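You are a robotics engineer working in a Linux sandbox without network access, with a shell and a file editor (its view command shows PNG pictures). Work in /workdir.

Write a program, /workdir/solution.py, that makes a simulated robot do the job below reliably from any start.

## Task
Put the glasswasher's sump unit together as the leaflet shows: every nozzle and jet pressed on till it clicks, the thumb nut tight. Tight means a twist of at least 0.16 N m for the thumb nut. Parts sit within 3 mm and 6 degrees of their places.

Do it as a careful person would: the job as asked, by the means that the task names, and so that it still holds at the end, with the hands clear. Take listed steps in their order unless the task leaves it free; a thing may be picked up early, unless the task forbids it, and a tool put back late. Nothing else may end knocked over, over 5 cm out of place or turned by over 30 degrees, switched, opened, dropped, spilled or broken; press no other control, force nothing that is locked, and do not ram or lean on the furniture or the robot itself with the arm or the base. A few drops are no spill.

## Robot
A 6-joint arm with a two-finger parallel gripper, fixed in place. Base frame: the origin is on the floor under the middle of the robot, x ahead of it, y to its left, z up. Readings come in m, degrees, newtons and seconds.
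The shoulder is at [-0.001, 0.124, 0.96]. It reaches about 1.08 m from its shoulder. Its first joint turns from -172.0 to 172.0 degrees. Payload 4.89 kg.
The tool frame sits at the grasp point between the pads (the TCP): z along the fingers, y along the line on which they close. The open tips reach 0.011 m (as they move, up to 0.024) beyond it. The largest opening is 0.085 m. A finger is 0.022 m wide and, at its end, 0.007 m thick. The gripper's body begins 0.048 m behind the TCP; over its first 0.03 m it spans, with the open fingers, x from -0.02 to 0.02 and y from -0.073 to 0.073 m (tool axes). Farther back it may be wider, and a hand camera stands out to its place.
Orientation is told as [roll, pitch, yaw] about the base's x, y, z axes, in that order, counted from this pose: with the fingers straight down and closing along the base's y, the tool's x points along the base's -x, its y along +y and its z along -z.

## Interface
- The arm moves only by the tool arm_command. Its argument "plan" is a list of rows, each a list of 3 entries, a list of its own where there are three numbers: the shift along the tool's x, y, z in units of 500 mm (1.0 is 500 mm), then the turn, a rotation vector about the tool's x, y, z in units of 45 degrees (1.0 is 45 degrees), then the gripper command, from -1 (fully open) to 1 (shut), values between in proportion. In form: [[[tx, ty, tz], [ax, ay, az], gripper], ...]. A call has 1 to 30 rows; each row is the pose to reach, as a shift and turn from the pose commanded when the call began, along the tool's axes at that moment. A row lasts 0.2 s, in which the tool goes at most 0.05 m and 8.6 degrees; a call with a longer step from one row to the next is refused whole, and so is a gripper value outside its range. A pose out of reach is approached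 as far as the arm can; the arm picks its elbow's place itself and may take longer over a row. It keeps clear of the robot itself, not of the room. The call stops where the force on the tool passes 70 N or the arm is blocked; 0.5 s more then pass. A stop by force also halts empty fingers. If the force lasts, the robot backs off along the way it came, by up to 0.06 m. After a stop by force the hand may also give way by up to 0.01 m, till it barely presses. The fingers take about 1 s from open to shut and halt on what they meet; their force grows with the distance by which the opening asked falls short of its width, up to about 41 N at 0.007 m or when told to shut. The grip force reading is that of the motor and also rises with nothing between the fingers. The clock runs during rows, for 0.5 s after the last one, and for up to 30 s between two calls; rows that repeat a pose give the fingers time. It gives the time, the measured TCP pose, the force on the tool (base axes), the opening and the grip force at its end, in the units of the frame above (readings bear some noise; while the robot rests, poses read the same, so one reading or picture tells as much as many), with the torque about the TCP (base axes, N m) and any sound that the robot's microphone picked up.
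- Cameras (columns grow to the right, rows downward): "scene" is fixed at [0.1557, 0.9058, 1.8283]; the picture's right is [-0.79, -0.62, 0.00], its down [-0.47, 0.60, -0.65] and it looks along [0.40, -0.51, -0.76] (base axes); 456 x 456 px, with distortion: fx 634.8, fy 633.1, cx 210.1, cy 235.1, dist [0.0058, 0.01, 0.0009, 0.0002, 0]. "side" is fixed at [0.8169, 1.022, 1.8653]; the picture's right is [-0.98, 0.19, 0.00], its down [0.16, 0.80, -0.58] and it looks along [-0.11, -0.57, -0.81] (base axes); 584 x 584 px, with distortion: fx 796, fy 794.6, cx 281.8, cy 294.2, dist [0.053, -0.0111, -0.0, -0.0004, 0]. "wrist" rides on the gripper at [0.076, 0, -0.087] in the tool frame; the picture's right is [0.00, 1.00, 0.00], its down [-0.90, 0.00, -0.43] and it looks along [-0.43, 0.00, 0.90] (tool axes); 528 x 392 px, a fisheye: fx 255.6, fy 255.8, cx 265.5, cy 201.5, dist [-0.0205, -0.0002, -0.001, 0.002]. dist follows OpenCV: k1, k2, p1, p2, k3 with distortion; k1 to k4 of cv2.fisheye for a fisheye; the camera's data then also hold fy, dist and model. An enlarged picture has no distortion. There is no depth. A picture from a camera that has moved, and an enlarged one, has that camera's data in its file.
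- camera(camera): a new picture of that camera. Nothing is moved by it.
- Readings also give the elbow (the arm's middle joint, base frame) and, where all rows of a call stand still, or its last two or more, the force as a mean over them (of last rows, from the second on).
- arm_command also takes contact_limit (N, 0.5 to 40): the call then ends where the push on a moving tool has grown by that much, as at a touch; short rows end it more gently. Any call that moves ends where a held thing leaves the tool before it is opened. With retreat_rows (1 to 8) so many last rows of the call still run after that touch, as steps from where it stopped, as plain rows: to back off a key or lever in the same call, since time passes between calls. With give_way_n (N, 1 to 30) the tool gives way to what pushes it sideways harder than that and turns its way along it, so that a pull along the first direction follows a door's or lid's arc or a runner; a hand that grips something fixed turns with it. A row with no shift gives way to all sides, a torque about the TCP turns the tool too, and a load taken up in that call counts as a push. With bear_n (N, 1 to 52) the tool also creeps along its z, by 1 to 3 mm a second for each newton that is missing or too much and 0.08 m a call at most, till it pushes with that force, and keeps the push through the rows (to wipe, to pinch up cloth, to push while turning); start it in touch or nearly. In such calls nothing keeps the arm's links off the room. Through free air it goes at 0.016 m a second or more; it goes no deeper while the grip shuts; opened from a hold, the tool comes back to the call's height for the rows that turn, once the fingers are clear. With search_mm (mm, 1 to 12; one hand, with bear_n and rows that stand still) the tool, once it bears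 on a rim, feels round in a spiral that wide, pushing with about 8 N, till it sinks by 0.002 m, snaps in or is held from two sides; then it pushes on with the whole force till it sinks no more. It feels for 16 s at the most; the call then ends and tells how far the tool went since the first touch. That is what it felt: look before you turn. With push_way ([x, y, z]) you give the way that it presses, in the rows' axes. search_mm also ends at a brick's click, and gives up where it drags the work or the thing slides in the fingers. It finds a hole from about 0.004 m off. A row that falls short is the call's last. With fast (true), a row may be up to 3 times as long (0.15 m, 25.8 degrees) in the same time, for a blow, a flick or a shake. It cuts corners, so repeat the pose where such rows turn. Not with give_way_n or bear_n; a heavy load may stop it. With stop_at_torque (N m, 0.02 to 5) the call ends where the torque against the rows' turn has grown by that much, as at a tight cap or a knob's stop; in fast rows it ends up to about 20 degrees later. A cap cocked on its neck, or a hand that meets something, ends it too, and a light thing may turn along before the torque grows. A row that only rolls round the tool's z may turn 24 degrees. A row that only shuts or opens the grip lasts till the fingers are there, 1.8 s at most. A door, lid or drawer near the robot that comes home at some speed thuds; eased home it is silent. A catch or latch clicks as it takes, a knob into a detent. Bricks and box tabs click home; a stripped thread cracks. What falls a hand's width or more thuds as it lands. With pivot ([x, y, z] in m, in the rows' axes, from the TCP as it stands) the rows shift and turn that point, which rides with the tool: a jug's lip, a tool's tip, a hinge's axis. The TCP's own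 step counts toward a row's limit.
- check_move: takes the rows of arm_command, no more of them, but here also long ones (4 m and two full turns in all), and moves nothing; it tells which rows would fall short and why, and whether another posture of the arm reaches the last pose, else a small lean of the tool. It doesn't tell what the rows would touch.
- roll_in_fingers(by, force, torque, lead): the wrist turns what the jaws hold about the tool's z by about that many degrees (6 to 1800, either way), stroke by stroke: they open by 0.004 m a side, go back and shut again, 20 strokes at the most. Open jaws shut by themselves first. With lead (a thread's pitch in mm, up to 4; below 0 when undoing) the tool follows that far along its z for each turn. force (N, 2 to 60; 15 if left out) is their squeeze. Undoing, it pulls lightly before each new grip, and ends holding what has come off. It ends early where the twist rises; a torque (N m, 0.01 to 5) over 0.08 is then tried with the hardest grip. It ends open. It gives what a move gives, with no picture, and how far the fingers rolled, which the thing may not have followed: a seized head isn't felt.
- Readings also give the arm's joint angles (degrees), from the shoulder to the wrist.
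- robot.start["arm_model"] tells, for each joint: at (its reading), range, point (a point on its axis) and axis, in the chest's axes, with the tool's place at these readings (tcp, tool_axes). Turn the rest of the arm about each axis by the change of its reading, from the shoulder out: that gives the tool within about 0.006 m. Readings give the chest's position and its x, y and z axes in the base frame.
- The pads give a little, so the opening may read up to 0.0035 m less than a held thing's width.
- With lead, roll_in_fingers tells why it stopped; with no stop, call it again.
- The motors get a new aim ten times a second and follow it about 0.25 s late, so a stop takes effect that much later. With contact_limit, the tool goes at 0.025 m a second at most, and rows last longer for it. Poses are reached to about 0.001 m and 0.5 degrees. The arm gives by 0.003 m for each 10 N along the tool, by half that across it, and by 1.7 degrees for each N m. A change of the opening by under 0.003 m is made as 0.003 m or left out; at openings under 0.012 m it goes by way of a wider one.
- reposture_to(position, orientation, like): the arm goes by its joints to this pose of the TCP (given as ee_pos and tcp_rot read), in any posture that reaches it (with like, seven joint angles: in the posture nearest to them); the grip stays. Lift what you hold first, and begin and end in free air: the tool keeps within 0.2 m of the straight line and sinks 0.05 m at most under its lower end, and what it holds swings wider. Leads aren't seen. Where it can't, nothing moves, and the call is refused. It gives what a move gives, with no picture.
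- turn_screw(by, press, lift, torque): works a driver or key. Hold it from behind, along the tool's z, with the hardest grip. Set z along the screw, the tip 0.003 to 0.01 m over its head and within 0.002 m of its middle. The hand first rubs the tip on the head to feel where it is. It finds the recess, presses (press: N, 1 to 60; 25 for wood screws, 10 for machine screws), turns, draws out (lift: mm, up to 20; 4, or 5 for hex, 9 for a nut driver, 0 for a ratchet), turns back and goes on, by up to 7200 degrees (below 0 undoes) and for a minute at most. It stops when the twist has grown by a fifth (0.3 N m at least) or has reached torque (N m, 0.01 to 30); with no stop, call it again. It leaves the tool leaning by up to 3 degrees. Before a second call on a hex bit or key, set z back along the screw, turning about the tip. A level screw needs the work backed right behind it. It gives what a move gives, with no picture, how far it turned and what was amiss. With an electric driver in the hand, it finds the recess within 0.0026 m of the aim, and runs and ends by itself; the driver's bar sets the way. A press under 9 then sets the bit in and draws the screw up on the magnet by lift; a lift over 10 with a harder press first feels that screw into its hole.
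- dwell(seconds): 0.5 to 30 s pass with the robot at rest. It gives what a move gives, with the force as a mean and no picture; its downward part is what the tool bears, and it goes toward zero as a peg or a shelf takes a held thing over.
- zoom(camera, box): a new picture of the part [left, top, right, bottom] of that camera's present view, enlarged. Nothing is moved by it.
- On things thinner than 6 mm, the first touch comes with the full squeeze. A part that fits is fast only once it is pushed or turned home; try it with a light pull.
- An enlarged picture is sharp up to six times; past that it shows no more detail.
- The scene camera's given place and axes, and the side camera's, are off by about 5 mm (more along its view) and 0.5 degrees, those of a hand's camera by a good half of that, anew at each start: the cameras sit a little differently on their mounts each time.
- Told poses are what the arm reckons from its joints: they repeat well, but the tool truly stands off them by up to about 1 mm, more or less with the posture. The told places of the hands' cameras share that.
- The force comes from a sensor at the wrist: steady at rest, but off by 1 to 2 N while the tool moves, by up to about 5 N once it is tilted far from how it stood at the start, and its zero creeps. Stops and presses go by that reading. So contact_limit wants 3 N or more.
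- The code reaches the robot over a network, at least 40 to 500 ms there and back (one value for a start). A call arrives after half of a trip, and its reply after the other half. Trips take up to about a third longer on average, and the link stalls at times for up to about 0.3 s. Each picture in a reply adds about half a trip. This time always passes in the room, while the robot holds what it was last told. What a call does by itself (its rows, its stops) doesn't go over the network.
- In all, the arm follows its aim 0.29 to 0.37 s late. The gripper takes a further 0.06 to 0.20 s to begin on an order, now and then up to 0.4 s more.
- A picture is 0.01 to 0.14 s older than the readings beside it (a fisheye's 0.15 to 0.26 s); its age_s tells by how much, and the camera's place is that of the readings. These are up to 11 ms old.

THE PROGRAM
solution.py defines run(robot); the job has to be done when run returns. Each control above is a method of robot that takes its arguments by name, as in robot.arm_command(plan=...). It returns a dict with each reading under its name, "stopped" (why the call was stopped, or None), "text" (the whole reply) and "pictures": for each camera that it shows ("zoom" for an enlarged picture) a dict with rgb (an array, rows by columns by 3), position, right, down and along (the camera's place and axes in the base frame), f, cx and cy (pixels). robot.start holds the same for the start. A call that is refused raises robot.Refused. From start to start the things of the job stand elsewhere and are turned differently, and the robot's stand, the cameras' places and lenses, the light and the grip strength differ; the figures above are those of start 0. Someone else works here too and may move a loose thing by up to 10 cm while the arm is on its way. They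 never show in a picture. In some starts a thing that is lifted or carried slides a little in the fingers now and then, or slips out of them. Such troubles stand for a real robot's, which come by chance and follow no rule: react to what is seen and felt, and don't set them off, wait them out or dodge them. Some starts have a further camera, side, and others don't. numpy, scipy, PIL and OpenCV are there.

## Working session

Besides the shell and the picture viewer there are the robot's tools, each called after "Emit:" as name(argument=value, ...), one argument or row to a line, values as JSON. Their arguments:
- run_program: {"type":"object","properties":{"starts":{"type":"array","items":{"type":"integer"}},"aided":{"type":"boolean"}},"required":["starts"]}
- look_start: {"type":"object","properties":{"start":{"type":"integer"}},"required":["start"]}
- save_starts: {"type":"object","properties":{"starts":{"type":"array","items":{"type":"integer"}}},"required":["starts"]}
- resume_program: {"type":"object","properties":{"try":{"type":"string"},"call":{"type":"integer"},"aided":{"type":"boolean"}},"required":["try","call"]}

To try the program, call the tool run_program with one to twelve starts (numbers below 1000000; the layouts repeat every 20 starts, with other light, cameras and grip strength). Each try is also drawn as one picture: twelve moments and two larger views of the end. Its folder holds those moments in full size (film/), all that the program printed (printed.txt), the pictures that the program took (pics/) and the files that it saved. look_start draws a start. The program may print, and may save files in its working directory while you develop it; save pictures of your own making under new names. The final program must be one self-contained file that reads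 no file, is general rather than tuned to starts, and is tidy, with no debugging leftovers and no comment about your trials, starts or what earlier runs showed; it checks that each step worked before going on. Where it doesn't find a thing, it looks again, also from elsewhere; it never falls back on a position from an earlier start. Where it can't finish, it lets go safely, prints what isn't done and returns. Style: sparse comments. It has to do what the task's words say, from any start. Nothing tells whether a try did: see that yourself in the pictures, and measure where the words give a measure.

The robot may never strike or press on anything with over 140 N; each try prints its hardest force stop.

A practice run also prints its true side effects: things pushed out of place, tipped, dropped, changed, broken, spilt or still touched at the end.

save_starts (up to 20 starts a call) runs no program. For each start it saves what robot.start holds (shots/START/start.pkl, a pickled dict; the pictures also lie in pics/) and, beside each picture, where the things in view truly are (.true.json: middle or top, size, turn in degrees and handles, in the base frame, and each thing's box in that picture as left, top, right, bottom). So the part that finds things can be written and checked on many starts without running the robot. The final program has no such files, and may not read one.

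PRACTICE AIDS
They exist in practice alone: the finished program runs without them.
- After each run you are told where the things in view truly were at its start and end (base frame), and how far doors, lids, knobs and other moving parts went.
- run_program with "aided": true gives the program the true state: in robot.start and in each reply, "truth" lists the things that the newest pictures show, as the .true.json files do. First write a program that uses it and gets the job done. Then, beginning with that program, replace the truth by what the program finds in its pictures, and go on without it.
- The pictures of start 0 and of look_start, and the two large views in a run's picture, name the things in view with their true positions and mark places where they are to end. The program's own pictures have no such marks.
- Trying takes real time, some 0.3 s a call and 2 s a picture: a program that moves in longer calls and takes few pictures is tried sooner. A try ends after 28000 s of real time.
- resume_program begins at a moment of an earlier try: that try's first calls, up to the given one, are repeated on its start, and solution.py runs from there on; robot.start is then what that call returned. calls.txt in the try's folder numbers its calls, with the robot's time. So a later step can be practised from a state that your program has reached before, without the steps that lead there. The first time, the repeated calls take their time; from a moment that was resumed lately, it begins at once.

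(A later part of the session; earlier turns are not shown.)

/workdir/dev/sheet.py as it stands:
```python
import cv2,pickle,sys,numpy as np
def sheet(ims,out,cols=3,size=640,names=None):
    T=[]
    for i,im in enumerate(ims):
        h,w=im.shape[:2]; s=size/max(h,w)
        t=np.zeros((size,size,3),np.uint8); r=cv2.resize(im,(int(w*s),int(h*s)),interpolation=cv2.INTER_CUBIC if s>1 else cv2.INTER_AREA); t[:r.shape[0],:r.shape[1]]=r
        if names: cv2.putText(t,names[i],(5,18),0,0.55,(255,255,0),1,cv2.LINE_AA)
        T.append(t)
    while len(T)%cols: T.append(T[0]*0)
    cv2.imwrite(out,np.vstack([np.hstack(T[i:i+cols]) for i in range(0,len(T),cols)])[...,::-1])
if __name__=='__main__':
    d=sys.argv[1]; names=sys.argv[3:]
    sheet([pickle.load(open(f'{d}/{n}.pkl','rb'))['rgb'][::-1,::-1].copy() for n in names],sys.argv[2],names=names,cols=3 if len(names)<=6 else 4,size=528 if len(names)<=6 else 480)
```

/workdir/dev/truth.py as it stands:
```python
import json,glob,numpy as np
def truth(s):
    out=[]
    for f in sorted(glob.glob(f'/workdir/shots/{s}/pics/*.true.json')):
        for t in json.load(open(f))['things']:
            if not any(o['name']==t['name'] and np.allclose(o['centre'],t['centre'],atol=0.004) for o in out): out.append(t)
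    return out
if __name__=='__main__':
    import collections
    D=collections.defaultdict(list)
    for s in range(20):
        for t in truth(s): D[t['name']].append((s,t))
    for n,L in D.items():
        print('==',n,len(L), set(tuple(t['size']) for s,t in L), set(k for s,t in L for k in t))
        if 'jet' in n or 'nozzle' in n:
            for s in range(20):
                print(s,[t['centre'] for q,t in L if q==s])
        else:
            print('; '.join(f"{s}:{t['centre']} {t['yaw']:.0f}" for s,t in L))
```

```bash
cd /workdir && sed -n 330,760p src/g_job.py
```

```text
        skew = wrap(angle(seen.pose.axes[:, 2], part.pose.axes[:, 2]), 180 if kind in EITHER_WAY_UP else 360)
        if np.hypot(*shift[:2]) > 0.004 or abs(shift[2]) > 0.003 or abs(skew) > 10:
            self.loose = [seen] + [other for other in self.loose if apart(other.middle(), seen.middle()) > 0.011]
            raise Retry(f"the {kind.name} doesn't lie as it seemed")
        pose = Pose(pose.at + shift * [1, 1, 0], pose.axes)
        arm.settle(pose.raised(above + 0.006))
        short = arm.lower(pose, step=0.004)
        if short > 0.002 and not (part.stands() and above - short > 0.006):
            self.loose.append(seen)
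            self.misses.append(pose)
            raise Retry("the fingers met something")
        arm.jaws(0)
        if not -0.002 < arm.width() - width < (0.006 if kind.pegs else 0.002):
            arm.jaws(opening)
            self.misses.append(pose)
            raise Retry(f"the fingers didn't get the {kind.name}")
        arm.held = Part(kind, arm.pose().inverse() @ seen.pose)
        arm.held.pose.at[1] -= arm.held.middle()[1]
        self.taken_at, self.fumbles = arm.aim, 0
        self.go(arm.aim.raised(0.04), step=0.015, rest=0)

    def take(self, kind):
        note("----", kind.name)
        self.muster(kind)
        parts = [part for part in self.loose if part.kind is kind]
        if not parts:
            raise Failed(f"no {kind.name} is to be seen")
        for part in sorted(parts, key=lambda part: apart(part.pose.at, self.room.plate.at)):
            free, *grip = self.grasp(part)
            if free < 0.001 and self.make_way(part):
                free, *grip = self.grasp(part)
            if free > -np.inf:
                return self.pick(part, *grip)
        self.loose, self.misses = [part for part in self.loose if part.kind is not kind], []
        raise Retry(f"there is no room to take the {kind.name}")

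    def check_held(self):
        """Measures how the part sits in the fingers."""
        arm, kind = self.arm, self.arm.held.kind
        hand = arm.pose()
        guess = Part(kind, hand @ arm.held.pose)
        view = arm.look(guess.middle(), 0.09 if kind.pegs else kind.radius + 0.014)
        if kind.pegs:
            seen = fit_bar(view, kind.shape, guess.pose, 0.012)
        else:
            guesses = [guess.pose.turned(guess.top(), turn(hand.axes[:, 1] * np.radians(pitch)), UP * z * MM)
                       for pitch in (0, -6, 6, -13, 13) for z in range(-9, 10, 3)]
            seen = best_fit(view, kind.shape, guesses, 0.012, rise=0.003, sway=5)
        note("held", hand.inverse() @ seen, arm.held.pose)
        if seen.quality > 0.35:
            arm.held.pose = hand.inverse() @ seen

    def held_well(self, seat):
        """Whether the part sits in the fingers so that it can be fitted; pressing and screwing ask for more."""
        pose, kind = self.arm.held.pose, seat.kind
        slid = pose.at[2] - tip_reach(kind.width) - kind.hold_at
        if self.fumbles > (4 if kind.pegs else 1):
            return False
        if not seat.proud:
            return tilt(-pose.axes) < 35 and (slid > -0.004 or bool(kind.pegs))
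        return tilt(-pose.axes) < 6 and abs(pose.at[0]) < 0.0045 and abs(slid) < 0.0025

    def let_go(self, top):
        """Opens the fingers gently, draws them back and lifts them over the given height."""
        arm, width = self.arm, self.arm.width()
        arm.held, self.last_seen = None, arm.aim.at
        for gap in (0.004, 0.012):
            arm.jaws(width + gap)
        back = arm.aim.shifted([0, 0, -0.03 if abs(arm.aim.axes[2, 1]) > 0.5 else 0])
        self.go(back, back.at_height(top + 0.04), step=0.02, rest=0)

    def leave_at(self, home):
        """Lowers the held part till it touches, at about that pose of the hand, and lets it go."""
        self.travel(home.raised(0.025))
        self.go(home.raised(0.012), step=0.01, rest=0)
        self.arm.lower(home.raised(-0.008), 3, 0.0015)
        self.let_go(home.at[2] + 0.02)

    def set_down(self):
        """Puts the held part on a free spot of a tray, as upright as the hand can lean for it."""
        arm, held = self.arm, self.arm.held
        spots = np.vstack([grid(tray.pose.point(UP * TRAY_FLOOR), tray.pose.axes, *tray.half, 0.02).reshape(-1, 3)
                           for tray in self.room.trays])
        free = np.min([block.distance(spots) / (4 if block in self.room.fences else 1)
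                       for block in self.blocks() + self.rails], 0)
        far = np.linalg.norm(spots - self.place.point([0 if held.kind.pegs else -0.1, 0, 0]), axis=1)
        spots = spots[np.argsort(0.05 * far - np.minimum(free, 0.06))[:120 if held.kind.pegs else 8]]
        hands = [Pose(np.zeros(3), turn([roll, 0, 0]) @ hand_axes(0, lean))
                 for roll in np.radians([0] + [-48, 48] * bool(held.kind.pegs)) for lean in LEANS]

        def unrest(hand):
            axes = hand.axes @ held.pose.axes
            return tilt(axes) + 0.2 * tilt(-hand.axes) + 100 * abs(axes[2, 0]) * bool(held.kind.pegs)

        for hand in sorted(hands, key=unrest):
            under = Part(held.kind, hand @ held.pose).bottom()
            under[2] = min(under[2], hand.point(hand_points(arm.width()))[:, 2].min())
            for near in np.split(spots, len(spots) // 8):
                homes = [Pose(at, level(yaw)) @ Pose(-under, hand.axes) for at in near for yaw in range(0, 360, 15)]
                choices = [[pose, pose.raised(0.06)] for pose in homes]
                (home, _), room = self.roomiest(choices, arm.width() + 0.012, self.load())
                if room > 0.004:
                    note("set down", round(tilt(-hand.axes)), round(tilt(hand.axes @ held.pose.axes)), room)
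                    return self.leave_at(home)
        raise Failed(f"there is no room to set the {held.kind.name} down")

    # Fitting

    def carrier(self, seat):
        return next((part.pose for part in self.fitted.values() if part.kind is seat.carrier), self.room.plate)

    def target(self, seat):
        return self.carrier(seat) @ Pose(seat.offset, level(seat.yaw))

    def askew(self, kind):
        """By how many degrees an arm is turned out of the line that the leaflet shows."""
        seat = next(seat for seat in self.fitted if seat.kind is kind)
        return wrap(heading(self.fitted[seat].pose.axes[:, 0]) - heading(self.target(seat).axes[:, 0]), 180)

    def arc(self, hand, yaw):
        """The way of a hand that turns round the spindle."""
        return [hand.swung(self.room.plate.at, share) for share in np.linspace(0, yaw, 2 + int(abs(yaw)))]

    def lead(self, kind, yaw):
        """Turns an arm by the peg, nozzle or jet between the fingers."""
        arc = self.arc(self.arm.aim, yaw)
        if self.clearance(arc, self.arm.width(), [self.room.slab()] + self.room.fences) > 0:
            self.go(*arc)
            self.swing(kind, yaw)

    def turn_arm(self, kind, yaw):
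        """Takes an arm at an outer peg and turns it."""
        arm = self.arm
        ends = [seat for seat in LEAFLET if seat.carrier is kind and abs(seat.offset[0]) > 0.1]
        width = ends[0].kind.width
        arm.opening = width + 0.014
        grips = [self.target(seat) @ Pose(UP * (0.004 + tip_reach(width)), hand_axes(way))
                 for seat in ends for way in (0, 180)]
        others = [block for seat, part in self.fitted.items() if kind not in (seat.kind, seat.carrier)
                  for block in part.blocks()] + self.room.fences
        (grip, *_), _ = self.roomiest([self.arc(grip, yaw) for grip in grips], arm.opening, blocks=others)
        self.travel(grip.raised(0.03))
        if arm.lower(grip, 3) > 0.002:
            raise Retry("the fingers met something")
        arm.jaws(0)
        self.lead(kind, yaw)
        self.let_go(grip.at[2] - 0.01)

    def make_way(self, part):
        """Turns the arms broadside to a part that has fallen under them; tells whether one was turned."""
        hub, turned = self.room.plate.at, False
        for rotor in [other for other in self.fitted.values() if other.kind.pegs and apart(part.middle(), hub) < 0.2]:
            askew, most = self.askew(rotor.kind), 50 if rotor.kind is WASH_ARM else 90
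            wanted = wrap(askew + heading(part.middle() - hub) + 90 - heading(rotor.pose.axes[:, 0]), 180)
            yaw = np.clip(wanted, -most, most) - askew
            if abs(yaw) > 10:
                self.turn_arm(rotor.kind, yaw)
                turned = True
        return turned

    def bring(self, seat):
        """Looks at the seat, takes the part over it and looks at that too; gives the part's pose when it is home."""
        arm, kind, carrier, target = self.arm, seat.kind, self.carrier(seat), self.target(seat)
        in_line = heading(arm.held.pose.axes[1]) - 90
        choices = []
        for yaw in (0, 180) if kind.pegs else (-in_line, 180 - in_line) if seat.sag else range(0, 360, 10):
            home = target.swung(target.at, yaw) @ arm.held.pose.inverse()
            ahead = [0.05, 0, 0.05] if seat.sag else [0.03, 0.035 * bool(kind.pegs), seat.mouth + 0.03]
            aside = Pose(home.at + level(heading(home.axes[:, 1]) - 90) @ ahead, home.axes)
            choices.append([home.raised(0.015), home.raised(0.1), aside])
        (home, _, aside), room = self.roomiest(choices, kind.width + 0.012, np.linspace(arm.lens.eye, [0.02, 0, 0], 12))
        note("room", room)
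        if room < -0.002:
            raise Retry(f"there is no room to fit the {kind.name} as it is held")
        self.visited.add(seat)
        self.travel(aside)
        view = arm.look(target.point(UP * seat.mouth), kind.radius + 0.014)
        seen = fit(view, seat.guide, carrier, 0.012, rise=0.0003)
        note("seat", seen, carrier)
        at = seen.at_height(carrier.at[2]).point(seat.offset)
        found = seen.quality > (0.58 if seat.sag else 0.45)
        if found and seat.sag:
            self.swing_to(seat, at)
        if not found or apart(at, self.target(seat).at) > 0.003 and not self.fumbles:
            self.find_unit()
            raise Retry(f"the seat of the {kind.name} isn't where it was")
        target = Pose(at, home.axes @ arm.held.pose.axes)
        self.travel((target @ arm.held.pose.inverse()).raised(seat.mouth + 0.018))
        self.check_held()
        return target

    def tipped(self, seat, target):
        """A part's pose on its peg, leaning as the arm does under a push."""
        along, across, _ = self.carrier(seat).axes.T * np.radians(seat.sag)
        return Pose(target.at + 0.01 * along, turn(across) @ target.axes)

    def insert(self, seat, home):
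        """Lowers the part over its guide; where it catches on the rim, it is tried a little to each side."""
        arm, lowest, caught = self.arm, home.at[2], home.at[2] + seat.mouth - 0.006
        if seat.guide is SPINDLE:
            lowest = max(lowest, self.room.table + SPINDLE_TOP - PALM + 0.004)
            caught -= SPINDLE_TOP - SHAFT_END
        arm.settle(home.raised(seat.mouth + 0.005))
        for k in range(9):
            aim = Pose(home.at + level(137.5 * k)[:, 0] * 0.0005 * np.sqrt(k), home.axes).at_height(lowest - 0.0015)
            left = arm.lower(aim, 4 if seat.proud else 4 + k / 2, 0.003 if seat.mouth > 0.03 else 0.0015) - 0.0015
            if left > 0.002 and arm.pose().at[2] < caught and not seat.proud:
                left = arm.lower(aim.raised(-0.002), 12) - 0.0035
            note("left", left)
            if left < seat.proud + 0.003:
                return
            self.go(arm.aim.raised(0.003), rest=0)
        self.go(home.raised(seat.mouth + 0.015), step=0.005)
        raise Retry(f"the {seat.kind.name} didn't go on")

    def press(self, seat, home):
        """Pushes down in steps, against the arm's drift, till it clicks or the part slides in the fingers.
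        Gives the hand's last pose, raised by what the peg gave way."""
        arm, clicks = self.arm, self.arm.clicks
        way = UP + DRIFT * unit((home.at - arm.base) * [1, 1, 0])
        for _ in range(14):
            before = arm.force()[2]
            push = 0.5 * (arm.pose().at - home.at) * [1, 1, 0] + way * (0.007 if before < 10 else 0.003)
            if not arm.move(Pose(arm.aim.at - push, home.axes), step=0.004, rest=0) or arm.clicks > clicks:
                break
            if arm.force()[2] > HARDEST_PRESS or arm.held and before > 12 and arm.force()[2] < before + 0.3:
                break
        deepest = arm.pose().raised(np.radians(seat.sag) * seat.offset[0] * (0.81 + arm.force()[2] / 72))
        self.go(home.at_height(arm.pose().at[2]), step=0.008, rest=0)
        note("clicked", arm.clicks - clicks, deepest.at[2] - home.at[2])
        if arm.clicks > clicks:
            self.fast.add(seat)
            arm.held = None
        return deepest

    def ease_off(self, seat, hand):
        """Lets the tipped arm rise till it is level."""
        self.go(hand.at_height(self.arm.pose().at[2] + np.radians(seat.sag) * seat.offset[0]), step=0.003)

    def press_on(self, seat, target):
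        """Presses the held nozzle or jet onto its peg; it is let go only once the peg is inside."""
        arm, kind, grip = self.arm, seat.kind, self.arm.held.pose.inverse()
        tipped = self.tipped(seat, target)
        self.insert(seat, Pose(target.at, tipped.axes) @ grip)
        deepest = self.press(seat, tipped @ grip)
        self.ease_off(seat, target @ grip)
        if seat in self.fast:
            self.lead(seat.carrier, -self.askew(seat.carrier))
        else:
            self.check_held()
            depth = target.at[2] + seat.mouth - (deepest @ arm.held.pose).at[2]
            note("depth", depth)
            if depth < 0.0018 or tilt((arm.pose() @ arm.held.pose).axes) > 12:
                self.go(arm.aim.raised(0.02), step=0.002)
                raise Retry(f"the {kind.name} missed its peg")
        self.let_go(target.at[2] + seat.proud + kind.height)

    def over(self, seat, pose, opening, tips):
        """Takes the hand over a part on its guide; gives its pose with the fingertips that high on the part."""
        yaws = (0, 180) if seat.sag else range(0, 360, 20)
        homes = [pose @ Pose(UP * (tips + tip_reach(opening)), hand_axes(yaw)) for yaw in yaws]
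        above = seat.proud + seat.kind.height - tips
        (top, _), _ = self.roomiest([[home.raised(above), home.raised(0.1)] for home in homes], opening)
        self.arm.opening = opening
        self.travel(top.raised(0.02))
        self.arm.settle(top.raised(0.005))
        return top.raised(-above)

    def push_home(self, seat):
        """Presses a nozzle or jet that stands on its peg with the fingertips."""
        home = self.over(seat, self.tipped(seat, self.target(seat)), 0, seat.kind.height)
        self.arm.lower(home)
        if abs(self.press(seat, home).at[2] - home.at[2]) < 0.0015:
            self.fast.add(seat)
        self.ease_off(seat, home)
        self.go(self.arm.aim.raised(0.02), step=0.005, rest=0)

    def screw_on(self, seat):
        """Turns the nut between the fingers till it is tight, then feels whether it has come all the way down."""
        arm, target = self.arm, self.target(seat)
        arm.held = None
        tight = any(arm.screw(NUT_TORQUE) for _ in range(4))
        self.let_go(target.at[2] + seat.proud + NUT.height)
        proud = arm.lower(self.over(seat, target, 0, NUT.height).raised(-0.004)) - 0.004
        note("nut proud", proud)
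        self.go(arm.aim.raised(0.02), step=0.01, rest=0)
        if tight and abs(proud) < 0.0025:
            self.fast.add(seat)

    def put(self, seat):
        target = self.bring(seat)
        self.fast.discard(seat)
        if not self.held_well(seat):
            raise Retry(f"the {seat.kind.name} has slid in the fingers")
        if seat.sag:
            return self.press_on(seat, target)
        self.insert(seat, target @ self.arm.held.pose.inverse())
        if seat.kind is NUT:
            return self.screw_on(seat)
        self.let_go(target.at[2] + max(seat.kind.height, seat.mouth))

    def inspect(self, seat):
        """Looks aslant at a seat, from up to three sides; gives the pose of the part that is on its guide, if any."""
        arm, kind, target, way = self.arm, seat.kind, self.target(seat), np.array([-0.75, 0, 1])
        top, first = target.point(UP * kind.height), heading(arm.aim.axes[:, 1]) - 90
        depth = self.room.table + SPINDLE_TOP + 0.15 - top[2]
        sight = arm.lens.eye + np.outer(np.arange(0, depth - 0.03, 0.008), way)
        guesses = [target.raised(z) for z in np.arange(0, seat.mouth + 0.001, 0.002)]
        arm.opening = WIDEST
        for side in (0, 120, -120):
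            choices = [[Pose(top, hand_axes(first + side + yaw)).shifted(-arm.lens.eye - way * depth)]
                       for yaw in range(-60, 61, 20)]
            (pose,), room = self.roomiest(choices, WIDEST, sight)
            if room > 0:
                self.travel(pose)
                view = arm.look(top + UP * seat.mouth / 2, kind.radius + 0.012 + seat.mouth / 3)
                seen = best_fit(view, kind.shape[:1], guesses, 0.008 if seat.sag else 0.002, rise=0.0005, sway=3)
                note("inspect " + kind.name, seen, target)
                saturation = np.median(hsv(view.colours(grid(top - UP * 0.014, np.eye(3), 0.015, 0.015, MM)))[1])
                if seen.quality > 0.43 and (kind is not STRAINER or saturation < 0.4):
                    return seen
        return None

    def step(self, seat):
        """One go at a seat, from wherever the last go left off; tells whether its part is home."""
        arm, kind, target = self.arm, seat.kind, self.target(seat)
        seen = self.inspect(seat) if seat in self.visited and not arm.held else None
        if seen is None:
            if not arm.held:
                self.take(kind)
            self.visited.discard(seat)
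            if self.held_well(seat):
                self.put(seat)
            else:
                self.set_down()
        elif seat.sag and seat not in self.fast:
            self.swing_to(seat, seen.at)
            self.push_home(seat)
        elif kind is NUT and seat not in self.fast:
            arm.lower(self.over(seat, target.at_height(seen.at[2]), NUT.width + 0.012, NUT.hold_at))
            self.screw_on(seat)
        elif seen.at[2] - target.at[2] > 0.004 and not seat.proud:
            self.loose.append(Part(kind, seen))
            self.take(kind)
        else:
            self.fitted[seat] = Part(kind, target)
        return seat in self.fitted

    def review(self):
        """Looks the unit over from above and sets its arms in line; tells whether they were."""
        self.arm.opening = WIDEST
        view = self.find_unit()
        askew = [kind for kind in (RINSE_ARM, WASH_ARM) if abs(self.askew(kind)) > 0.9]
        note("askew", [round(float(self.askew(kind)), 1) for kind in (RINSE_ARM, WASH_ARM)])
        for kind in askew:
            self.turn_arm(kind, -self.askew(kind))
        for seat in [seat for seat in self.fitted if seat.proud and not askew]:
            seen = fit(view, seat.kind.shape, self.fitted[seat].pose, 0.004)
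            note("final " + seat.kind.name, seen, self.fitted[seat].pose)
            if seen.quality < 0.4:
                del self.fitted[seat]
        return not askew

    # The whole job

    def recover(self):
        """Lifts the hand till it and its load are clear."""
        arm, blocks, load = self.arm, self.blocks(), self.load()
        opening = arm.width() if arm.held else WIDEST
        if not arm.held and arm.opening == 0 and arm.width() > 0.003:
            arm.jaws(arm.width() + 0.008)
        poses = [self.in_reach(arm.aim.raised(z)) for z in np.arange(0.03, 0.15, 0.01)]
        arm.move(next((pose for pose in poses if self.clearance([pose], opening, blocks, load) > 0.01), poses[0]), step=0.01)

    def persist(self, failure, goes, task, *arguments):
        """Has so many goes at a task, till it tells that it is done."""
        troubled = False
        for _ in range(goes):
            try:
                if troubled and self.room:
                    self.recover()
                troubled = False
                if task(*arguments):
                    return
            except Retry as trouble:
                note("RETRY", trouble)
                print("Trying again:", trouble)
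                troubled, self.fumbles = True, self.fumbles + 1
                if isinstance(trouble, Slipped):
                    self.last_seen = self.arm.aim.at
        raise Failed(failure)

    def assemble(self):
        self.persist("the trays weren't found", 2, self.find_place)
        self.persist("the table couldn't be looked over", 3, self.find_room)
        for _ in range(3):
            for seat in LEAFLET:
                if seat not in self.fitted:
                    self.persist(f"the {seat.kind.name} couldn't be fitted", 20, self.step, seat)
            self.persist("the arms don't stay in line", 6, self.review)
            if len(self.fitted) == len(LEAFLET):
                return
        raise Failed("not all parts are to be seen in their places")

    def withdraw(self):
        """Puts a held part back where it was taken and lifts the hand clear."""
        if self.room:
            self.recover()
            if self.arm.held:
                self.leave_at(self.taken_at)
        return True


def run(robot):
    job = Job(robot)
    try:
        job.assemble()
    except Failed as failure:
        print(f"Not done: {failure}.")
        print("Not fitted:", ", ".join(seat.kind.name for seat in LEAFLET if seat not in job.fitted) or "nothing")
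        with suppress(Failed):
            job.persist("the hand isn't clear", 3, job.withdraw)
```

```bash
cd /workdir && cat dev/edit.py dev/build.sh dev/x_debug.py dev/x_drop.py dev/x_e.py dev/t_rec.py dev/sum.py dev/c.sh; diff -r dev/src_v2 src | head -20; ls runs | tail -30
```

```text
def sub(p,*pairs):
    s=open(p).read()
    for a,b in pairs:
        assert s.count(a)==1,(p,a,s.count(a))
        s=s.replace(a,b)
    open(p,'w').write(s)
def between(p,a,b,new):
    s=open(p).read(); i=s.index(a); j=s.index(b,i) if b else len(s)
    open(p,'w').write(s[:i]+new+s[j:])
#!/bin/bash
cd /workdir; cat src/*.py "$@" > solution.py; python3 -m py_compile solution.py


import pickle, re, time
_LOG = open("log.txt", "w")
def note(*a):
    out = []
    if len(a) == 3 and isinstance(a[1], Pose):
        r = Rotation.from_matrix(a[1].axes @ a[2].axes.T).as_rotvec(degrees=True)
        out = [a[0], f"q={a[1].quality:.2f} at={np.round(a[1].at*1000,1).tolist()} d={np.round((a[1].at-a[2].at)*1000,1).tolist()} r={np.round(r,1).tolist()}"]
    else:
        out = [f"{x*1000:.1f}" if isinstance(x, (float, np.floating)) else str(x) for x in a]
    print("#", *out, file=_LOG, flush=True)

class _Spy:
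    def __init__(self, robot):
        self._r, self.start, self.Refused, self.n = robot, robot.start, robot.Refused, 0
    def __getattr__(self, name):
        def call(**k):
            r = getattr(self._r, name)(**k); self.n += 1
            arg = {a: (len(b) if a == "plan" else b) for a, b in k.items() if a not in ("camera", "box")}
            if "ee_pos" in r and name not in ("zoom", "camera"):
                extra = [l for l in r["text"].splitlines() if not re.match(r"(time_s|ee_pos|tcp_rot|contact_force|moment|gripper_width|grip_force|joint angles|elbow|chest)", l)]
                print(self.n, name.replace("arm_command", "mv"), *[f"{a}={b}" for a, b in arg.items()], f"t={r['time_s']:.0f}", np.round(np.array(r["ee_pos"]) * 1000, 1).tolist(), np.round(r["tcp_rot"], 1).tolist(), "F", np.round(r["contact_force"], 1).tolist(), "M", np.round(r["moment"], 2).tolist(), f"w={r['gripper_width']*1000:.1f}", "|", " ".join(extra), file=_LOG, flush=True)
            else:
                print(self.n, name, file=_LOG, flush=True)
            return r
        return call

_run = run
_Job = Job
_jobs = []
class Job(_Job):
    def __init__(self, robot):
        super().__init__(robot); _jobs.append(self)
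def run(robot):
    t = time.process_time()
    try:
        _run(_Spy(robot))
    finally:
        note("mount", _jobs[0].arm.mount.tolist(), "cpu", int(time.process_time() - t))
_Spy0 = _Spy
class _Spy(_Spy0):
    def __init__(self, robot):
        super().__init__(robot)
        self.rng = np.random.default_rng(int(robot.start["pictures"]["wrist"]["rgb"].sum()) % 100000)
        self.todo = {k for k in DROP if self.rng.random() < DROP[k]}
    def arm_command(self, plan, **k):
        go = _Spy0.__getattr__(self, "arm_command"); arm = _jobs[0].arm
        if arm.held and arm.held.kind in self.todo and len(plan) > 6:
            self.todo.discard(arm.held.kind)
            n = int(self.rng.integers(1, min(9, len(plan) - 3)))
            note("RETRY DROP", arm.held.kind.name, n)
            g = 1 - 2 * (arm.width() + 0.014) / WIDEST
            go(plan=plan[:n] + [[a, b, g] for a, b, _ in plan[n:n + 2]] + [[*plan[n + 1][:2], g]] * 3)
            return go(plan=[[[0, 0, 0], [0, 0, 0], 1]])
        return go(plan=plan, **k)
DROP={PIPE:.5,STRAINER:.5,FILTER:.3,RING:.7,WASH_ARM:.7,RINSE_ARM:.8,NUT:.8,BUSH:.6,NOZZLE:.6,JET:.9}
from lib import *
import time
cases=[('029_start43',62,[63,64],PIPE),('029_start43',48,[49,50],PIPE),('029_start43',56,[57],PIPE),('029_start59',48,[49,50],PIPE),('029_start59',52,[53],PIPE),('029_start58',49,[50,51,52],PIPE),('029_start58',61,[62],PIPE),('029_start55',360,[361],NUT),('029_start55',384,[385],NUT),('029_start55',374,[375],NUT),('029_start56',225,[225],RING),('029_start57',89,[90],STRAINER),('029_start58',157,[158],FILTER),('029_start55',554,[555],JET)]
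ims=[];lab=[]
for d,w,cs,kind in cases:
    r,job=job_from_run(d); v=r.view(w); room=job.room
    mid=v.at_height(v.ray(np.array(v.rgb.shape[1::-1])/2),room.table)
    top=TopView(v,mid,0.24,True); cand=top.peaks(np.maximum(top.patches(kind),top.faces(kind)-0.3),0.15,2*kind.span()/MM)
    cand=[(room.landing(v,ray,kind.height/2)+UP*kind.height/2,s) for ray,s in cand]
    for c in cs:
        if c not in r.files: continue
        z=r.view(c); at,s=min(cand,key=lambda a:np.linalg.norm(z.project(a[0])-np.array(z.rgb.shape[1::-1])/2))
        t=time.time(); p=recognise(z,room,kind,at); P=Part(kind,p)
        print(d[-2:],c,kind.name,f's={s:.2f} q={p.quality:.2f} tilt={tilt(p.axes):.0f}',np.round((P.middle()-at)*1000),round((P.bottom()[2]-room.table)*1000,1),f'{time.time()-t:.1f}s')
        ims.append(draw(z,[(kind.shape,p)]));lab.append(f'{d[-2:]}:{c} {p.quality:.2f}')
sheet(ims,'a.png',7,260,lab)
import sys,re,glob
for d in sorted(sum((glob.glob(f'/workdir/runs/{a}*') for a in sys.argv[1:]),[])):
    L=open(d+'/log.txt').read().splitlines(); out=[]; c=0; cur=''; empty=False; lo={}; e=[]
    for l in L:
        if l[0]!='#':
            c=l.split()[0]
            if 'thud' in l or 'pop' in l or 'crack' in l: out.append(f"{c}:{re.search(r'heard: \S+',l)[0]}")
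            continue
        t=l.split()[1]; q=re.search(r'q=(\S+)',l); q=q and float(q[1])
        if t=='----': cur=l.split()[-1]
        elif t in('EMPTY','END'): empty=t=='EMPTY'
        elif empty:
            if q and q>0.3: e.append(f"{l.split()[3]}{q}")
        elif t in('RETRY','askew','depth','nut'): out.append(f"{c}:{l[2:].replace('RETRY the ','!')}")
        elif t=='set': out.append(f"{c}:set({cur}{l[10:]})")
        elif t=='clicked' and l.split()[2]=='0': out.append(f'{c}:noclick')
        elif t=='left' and float(l.split()[2])>11.5: out.append(f'{c}:left{l.split()[2]}')
        elif t in('seen','held','seat','inspect','final'):
            v=[eval(x) for x in re.findall(r'\[[^]]*\]',l)]
            if t=='inspect' and (q<0.34 or q>0.5): continue
            if q<0.48 or t=='held' and (max(map(abs,v[1]))>1.6 or max(map(abs,v[2]))>3) or t in('inspect','final') and max(map(abs,v[1]))>(2 if t=='final' or cur not in('jet','nozzle') else 4): out.append(f"{c}:{t}({cur} {q} {v[1]}"+(f" {v[2]})" if t=='held' else ')'))
    import collections; n=collections.Counter(); o2=[]
    for o in out:
        k=re.sub(r'[-\d. \[\],]+','',o); n[k]+=1
        if n[k]<=(4 if 'set(' in k else 2): o2.append(o)
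    out=o2+[f'({k} x{v})' for k,v in n.items() if v>(4 if 'set(' in k else 2)]
    print('==',d.split('/')[-1],'; '.join(out).replace(', ',' '),'| EMPTY:'*bool(e),*e)
#!/bin/bash
# usage: c.sh dir fromcall tocall [width]
a=$(grep -n "^$2 " /workdir/runs/$1/log.txt | cut -d: -f1); b=$(grep -n "^$3 " /workdir/runs/$1/log.txt | cut -d: -f1)
/workdir/dev/log.sh $1 $a $((b+2)) ${4:-200}
diff -r dev/src_v2/b_shapes.py src/b_shapes.py
43a44,59
> class Bar:
>     """An arm's bar, a box along x, by its length, width and height in mm."""
> 
>     def __init__(self, *size):
>         self.length, self.width, self.height = np.array(size) * MM
> 
>     def edges(self, eye):
>         """Points and tangents of the long edges that are visible from eye, without the stretch at the hub."""
>         middle = UP * self.height / 2
>         corners = np.array([(0, y * self.width, z * self.height) for y in (-0.5, 0.5) for z in (-0.5, 0.5)])
>         corners = corners[((eye - middle - corners) * corners > 0).any(1)] + middle
>         along = np.outer([-1, 1], np.linspace(0.026, self.length / 2 - 0.006, 24)).reshape(-1, 1) * [1, 0, 0]
>         points = (corners[:, None] + along).reshape(-1, 3)
>         return points, np.tile([1.0, 0, 0], (len(points), 1))
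> 
> 
48a65,68
> def drum(x, radius, bottom, top):
021_start46
021_start48
021_start49
022_start21
023_start49
024_start37
025_start40
025_start42
025_start46
025_start49
026_start42
027_start47
027_start50
027_start51
027_start52
027_start53
027_start54
028_start53
029_start43
029_start55
029_start56
029_start57
029_start58
029_start59
030_start43
030_start55
030_start56
030_start57
030_start58
030_start59
```

```bash
cd /workdir && cat dev/lib.py; cat dev/t_grasp.py; cat dev/t_survey.py; du -sh runs; df -h . | tail -1
```

```text
import sys,pickle,glob,json,os; sys.path.insert(0,'/workdir/dev')
exec(''.join(open(f).read() for f in sorted(glob.glob('/workdir/src/*.py'))))
from truth import truth
from sheet import sheet
np.set_printoptions(suppress=True,linewidth=200,precision=4)
def pic(f):
    f=f.rsplit('.',1)[0]; d=json.load(open(f+'.json')); d={k:(np.array(v) if isinstance(v,list) else v) for k,v in d.items()}
    d['rgb']=cv2.imread(f+'.png')[...,::-1].copy(); return d
def draw(view,items,scale=1):
    im=cv2.resize(view.rgb,None,fx=scale,fy=scale,interpolation=cv2.INTER_CUBIC)
    for shape,pose in items:
        for p in outline(view,shape,pose)[1]: cv2.circle(im,tuple(np.round((p*scale+(scale-1)/2)*16).astype(int)),14,(255,0,255),-1,cv2.LINE_AA,4)
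    return im
SURVEYS=(0,21,22,23,25,27,28,33,34,35,37,39)
def survey(s):
    d=pickle.load(open(f'/workdir/runs/007_start{s}/survey.pkl','rb'))
    return [View(t,d['mount']) for t in d['tiles']],Pose(*d['place']),Pose(*d['plate'])
NOTES=[]
def note(*a): NOTES.append(a)
class R: pass
def offline_job(s):
    tiles,place,plate=survey(s); r=R(); r.start=pickle.load(open(f'/workdir/shots/{s%20}/start.pkl','rb')); job=Job(r); job.place=place
    job.room=Room(tiles,place,plate); f=f'/tmp/loose{s}.pkl'
    if not os.path.exists(f):
        L=strongest([p for i,v in enumerate(tiles) for p in spot(v,job.room,place.point([(-0.07,0.17)[i%2],(i//2-1)*0.35,0.0]),0.28)],lambda p:p.pose.at)
        pickle.dump([(KINDS.index(p.kind),p.pose.at,p.pose.axes) for p in L],open(f,'wb'))
    job.loose=[Part(KINDS[k],Pose(a,x)) for k,a,x in pickle.load(open(f,'rb'))]
    return job
import re
class Run:
    def __init__(s,d):
        s.d=d; s.L=open(f'/workdir/runs/{d}/log.txt').read().splitlines()
        calls=[int(l.split()[0]) for l in s.L if re.match(r'\d+ (zoom|camera)$',l)]
        s.files=dict(zip(calls,[f for f in sorted(glob.glob(f'/workdir/runs/{d}/pics/*.png'),key=lambda f:int(f.split('/')[-1].split('_')[0])) if not f.split('/')[-1].startswith('000')]))
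        m=[l for l in s.L if l.startswith('# mount')]
        s.mount=np.array(eval(re.search(r'\[.*\]',m[0])[0])) if m else np.zeros(6)
    def view(s,c): return View(pic(s.files[c]),s.mount)
    def hand(s,c):
        best=None
        for l in s.L:
            if l[0]!='#' and int(l.split()[0])<=c and ' F [' in l: best=l
        v=re.findall(r'\[[^]]*\]',best[best.index(' t='):])
        return Pose(np.array(eval(v[0]))/1000,Rotation.from_euler('xyz',eval(v[1]),degrees=True).as_matrix()@hand_axes(0))
    def notes(s,tag,step=None):
        cur=None;c=0
        for l in s.L:
            if l.startswith('# ----'): cur=l[7:]
            elif l[0]!='#': c=int(l.split()[0])
            elif l.startswith('# '+tag) and step in (None,cur):
                v=[np.array(eval(x)) for x in re.findall(r'\[[^]]*\]',l)]
                yield c,cur,v,l

def show(items,cols=5,size=280,out='/workdir/dev/a.png'):
    ims=[];lab=[]
    for d,a,b in items:
        r=Run(d)
        for c in r.files:
            if a<=c<=b: ims.append(cv2.imread(r.files[c])[::-1,::-1,::-1].copy()); lab.append(f'{d[-2:]}:{c}')
    sheet(ims,out,cols,size,lab)

def job_from_run(d):
    r=Run(d); s=int(d.split('start')[1]); rb=R(); rb.start=pickle.load(open(f'/workdir/shots/{s%20}/start.pkl','rb')); job=Job(rb)
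    f=f'/tmp/job_{d}.pkl'; cs=sorted(r.files)
    c0=next(r.notes('misfit'))[0]; tiles=[r.view(c) for c in [c for c in cs if c>c0][:6]]
    if not os.path.exists(f):
        place=find_workplace([View(pic(f'/workdir/runs/{d}/pics/000_{c}.png')) for c in('scene','wrist')])
        plate=find_plate(View(pic(r.files[cs[0]])))
        _,plate,_=solve_mount([View(pic(r.files[c])) for c in cs[1:] if c<=c0],plate); place.at[2]=plate.at[2]
        room=Room(tiles,place,plate)
        L=strongest([p for i,v in enumerate(tiles) for p in spot(v,room,place.point([(-0.07,0.17)[i%2],(i//2-1)*0.35,0.0]),0.28)],lambda p:p.pose.at)
        pickle.dump(((place.at,place.axes),(plate.at,plate.axes),[(KINDS.index(p.kind),p.pose.at,p.pose.axes) for p in L]),open(f,'wb'))
    place,plate,L=pickle.load(open(f,'rb')); job.place=Pose(*place); job.room=Room(tiles,job.place,Pose(*plate))
    job.loose=[Part(KINDS[k],Pose(a,x)) for k,a,x in L]; job.tiles=tiles
    return r,job
def wide_views(r,a,b):
    out=[]; prev=None
    for l in r.L:
        if l[0]=='#': continue
        c=int(l.split()[0])
        if a<=c<=b and c in r.files and prev not in r.files:
            v=r.view(c)
            if v.rgb.shape[0]/2/v.focal[0]>0.33: out.append((c,v))
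        prev=c
    return out
from lib import *
import time
for s in SURVEYS:
    job=offline_job(s); print('==',s,end=''); t0=time.time()
    for seat in LEAFLET:
        L=[p for p in job.loose if p.kind is seat.kind]
        if not L: continue
        p=min(L,key=lambda p:apart(p.pose.at,job.place.at))
        try: _,pose,o,_=job.grasp(p); tw=round(job.arm.twist(pose)); out=[round(float(x)*1000,1) if isinstance(x,float) else x for x in NOTES[-1][1:]]
        except AttributeError as e: out=['FAIL']; tw=None
        rim=min((abs(t.outside(p.pose.at)),t.outside(p.pose.at)) for t in job.room.trays)[1]
        if len(out)<3 or out[0] or abs(out[1][0])>1 or out[2]<3: print(f'  {p.kind.name.split()[-1]} {out} tw{tw} rim{rim*1000:.0f} wall{job.room.fences[0].distance(p.pose.at)*1000:.0f};',end='')
        job.loose.remove(p)
    print(round(time.time()-t0))
from lib import *
import collections,time
ims=[]
for s in SURVEYS:
    tiles,place,plate=survey(s); tr=truth(s%20); t0=time.time()
    room=Room(tiles,place,plate); t1=time.time()
    parts=[]
    for i,v in enumerate(tiles):
        parts+=spot(v,room,place.point([(-0.07,0.17)[i%2],(i//2-1)*0.35,0.0]),0.28)
    parts=strongest(parts,lambda p:p.pose.at)
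    print(s,round(t1-t0,1),round(time.time()-t1,1),[np.round(t.half,3) for t in room.trays],[round(float(f.pose.quality),2) for f in room.fences],' '.join(k.name.split()[-1]+':'+','.join(f'{p.score:.2f}' for p in parts if p.kind is k)+('!!!' if sum(p.kind is k for p in parts)!=k.count else '') for k in KINDS))
    P=grid(place.at,place.axes,0.4,0.65,0.002); M=np.zeros(P.shape,np.uint8)
    for i in (3,1,5,0,4,2):
        v=tiles[i]; m=v.shows(v.project(P)); M[m]=v.colours(P)[m]
    for b in room.fences+room.trays+[room.slab()]+[b for p in parts for b in p.blocks()]:
        M[np.abs(b.distance(P)-0.002)<0.0011]=(255,0,255)
    ims.append(M[::-1,::-1][:340])
cv2.imwrite('dev/a.png',np.vstack([np.hstack(ims[i:i+3]) for i in range(0,12,3)])[...,::-1])
2.7G	runs
/dev/vda        252G  4.2G   77G   6% /
```

```bash
cd /workdir && grep -h "reach" runs/030_start43/log.txt | head -3 | cut -c1-700; grep -h -B3 -A3 "reach" runs/030_start43/log.txt | head -24 | cut -c1-220; grep -l "out of reach" runs/*/log.txt
```

```text
282 mv plan=26 t=570 [552.0, -69.9, 802.4] [0.0, 59.8, -180.0] F [-2.0, 0.7, 1.1] M [-0.07, -0.06, -0.1] w=20.0 | out of reach, approached as far as the arm can: row 24 (row 24: the arm would meet the robot's body; short by 0.016 m and 0.0 degrees) joints allow a turn about the tool's z of: [10.0, -330.0]
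284 mv plan=7 t=573 [553.2, -69.9, 802.6] [0.1, 60.3, -179.9] F [-1.6, 0.5, 0.8] M [-0.07, -0.08, -0.11] w=20.0 | out of reach, approached as far as the arm can: row 5 (row 5: the arm would meet the robot's body; short by 0.017 m and 0.0 degrees) joints allow a turn about the tool's z of: [10.0, -330.0]
286 mv plan=7 t=577 [552.6, -69.2, 801.2] [-0.1, 59.6, 179.9] F [-2.3, 0.2, 0.7] M [-0.03, -0.13, -0.07] w=20.0 | out of reach, approached as far as the arm can: row 5 (row 5: the arm would meet the robot's body; short by 0.016 m and 0.0 degrees) joints allow a turn about the tool's z of: [10.0, -330.0]
280 mv plan=1 t=562 [774.3, 66.7, 748.0] [0.1, -42.3, -110.1] F [1.9, -1.3, -0.1] M [0.06, 0.19, -0.16] w=20.0 | mean force: [1.83, -1.39, -0.2] joints allow a turn about the tool's z of: [50.0, -290.0]
281 mv plan=3 t=563 [773.8, 66.5, 787.7] [0.1, -42.3, -110.1] F [1.7, -1.0, -1.2] M [-0.06, 0.21, -0.16] w=20.0 | joints allow a turn about the tool's z of: [50.0, -290.0]
# set down 60 79 10.8
282 mv plan=26 t=570 [552.0, -69.9, 802.4] [0.0, 59.8, -180.0] F [-2.0, 0.7, 1.1] M [-0.07, -0.06, -0.1] w=20.0 | out of reach, approached as far as the arm can: row 24 (row 24: the arm would meet the robot's body; short
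# RETRY the hand was held up on its way
283 mv plan=4 t=571 [552.1, -70.0, 831.6] [0.0, 59.8, 180.0] F [-1.4, 0.5, 0.3] M [-0.04, -0.12, -0.12] w=20.0 | joints allow a turn about the tool's z of: [10.0, -330.0]
# set down 60 79 10.8
284 mv plan=7 t=573 [553.2, -69.9, 802.6] [0.1, 60.3, -179.9] F [-1.6, 0.5, 0.8] M [-0.07, -0.08, -0.11] w=20.0 | out of reach, approached as far as the arm can: row 5 (row 5: the arm would meet the robot's body; short b
# RETRY the hand was held up on its way
285 mv plan=4 t=575 [552.6, -69.4, 831.8] [0.1, 60.3, -179.9] F [-1.4, 0.7, 0.5] M [-0.06, -0.1, -0.15] w=20.0 | joints allow a turn about the tool's z of: [10.0, -330.0]
# set down 60 79 10.8
286 mv plan=7 t=577 [552.6, -69.2, 801.2] [-0.1, 59.6, 179.9] F [-2.3, 0.2, 0.7] M [-0.03, -0.13, -0.07] w=20.0 | out of reach, approached as far as the arm can: row 5 (row 5: the arm would meet the robot's body; short b
# RETRY the hand was held up on its way
287 mv plan=4 t=578 [552.5, -68.4, 830.9] [-0.1, 59.6, 179.9] F [-1.8, 0.0, 0.3] M [-0.03, -0.13, -0.07] w=20.0 | joints allow a turn about the tool's z of: [10.0, -330.0]
# set down 60 79 10.8
288 mv plan=7 t=580 [553.0, -69.3, 803.5] [0.1, 60.3, -179.9] F [-1.2, 0.6, 0.9] M [-0.07, -0.02, -0.12] w=20.0 | out of reach, approached as far as the arm can: row 4 (row 4: the arm would meet the robot's body; short b
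# RETRY the hand was held up on its way
289 mv plan=4 t=582 [552.7, -69.2, 833.1] [0.1, 60.3, -179.9] F [-1.4, 0.3, 0.4] M [-0.04, -0.1, -0.11] w=20.0 | joints allow a turn about the tool's z of: [10.0, -330.0]
# set down 60 79 10.8
290 mv plan=7 t=584 [552.2, -69.4, 802.2] [0.1, 60.2, -179.9] F [-1.9, 0.5, 1.0] M [-0.06, -0.06, -0.1] w=20.0 | out of reach, approached as far as the arm can: row 5 (row 5: the arm would meet the robot's body; short by
# RETRY the hand was held up on its way
291 mv plan=4 t=586 [552.2, -69.3, 832.0] [0.1, 60.1, -179.9] F [-1.6, 0.4, -0.1] M [-0.07, -0.16, -0.12] w=20.0 | joints allow a turn about the tool's z of: [10.0, -330.0]
# set down 60 79 10.8
292 mv plan=7 t=588 [552.4, -69.2, 800.1] [0.1, 59.7, -179.9] F [-1.5, 0.5, 1.0] M [-0.07, -0.03, -0.09] w=20.0 | out of reach, approached as far as the arm can: row 5 (row 5: the arm would meet the robot's body; short b
runs/030_start43/log.txt
```

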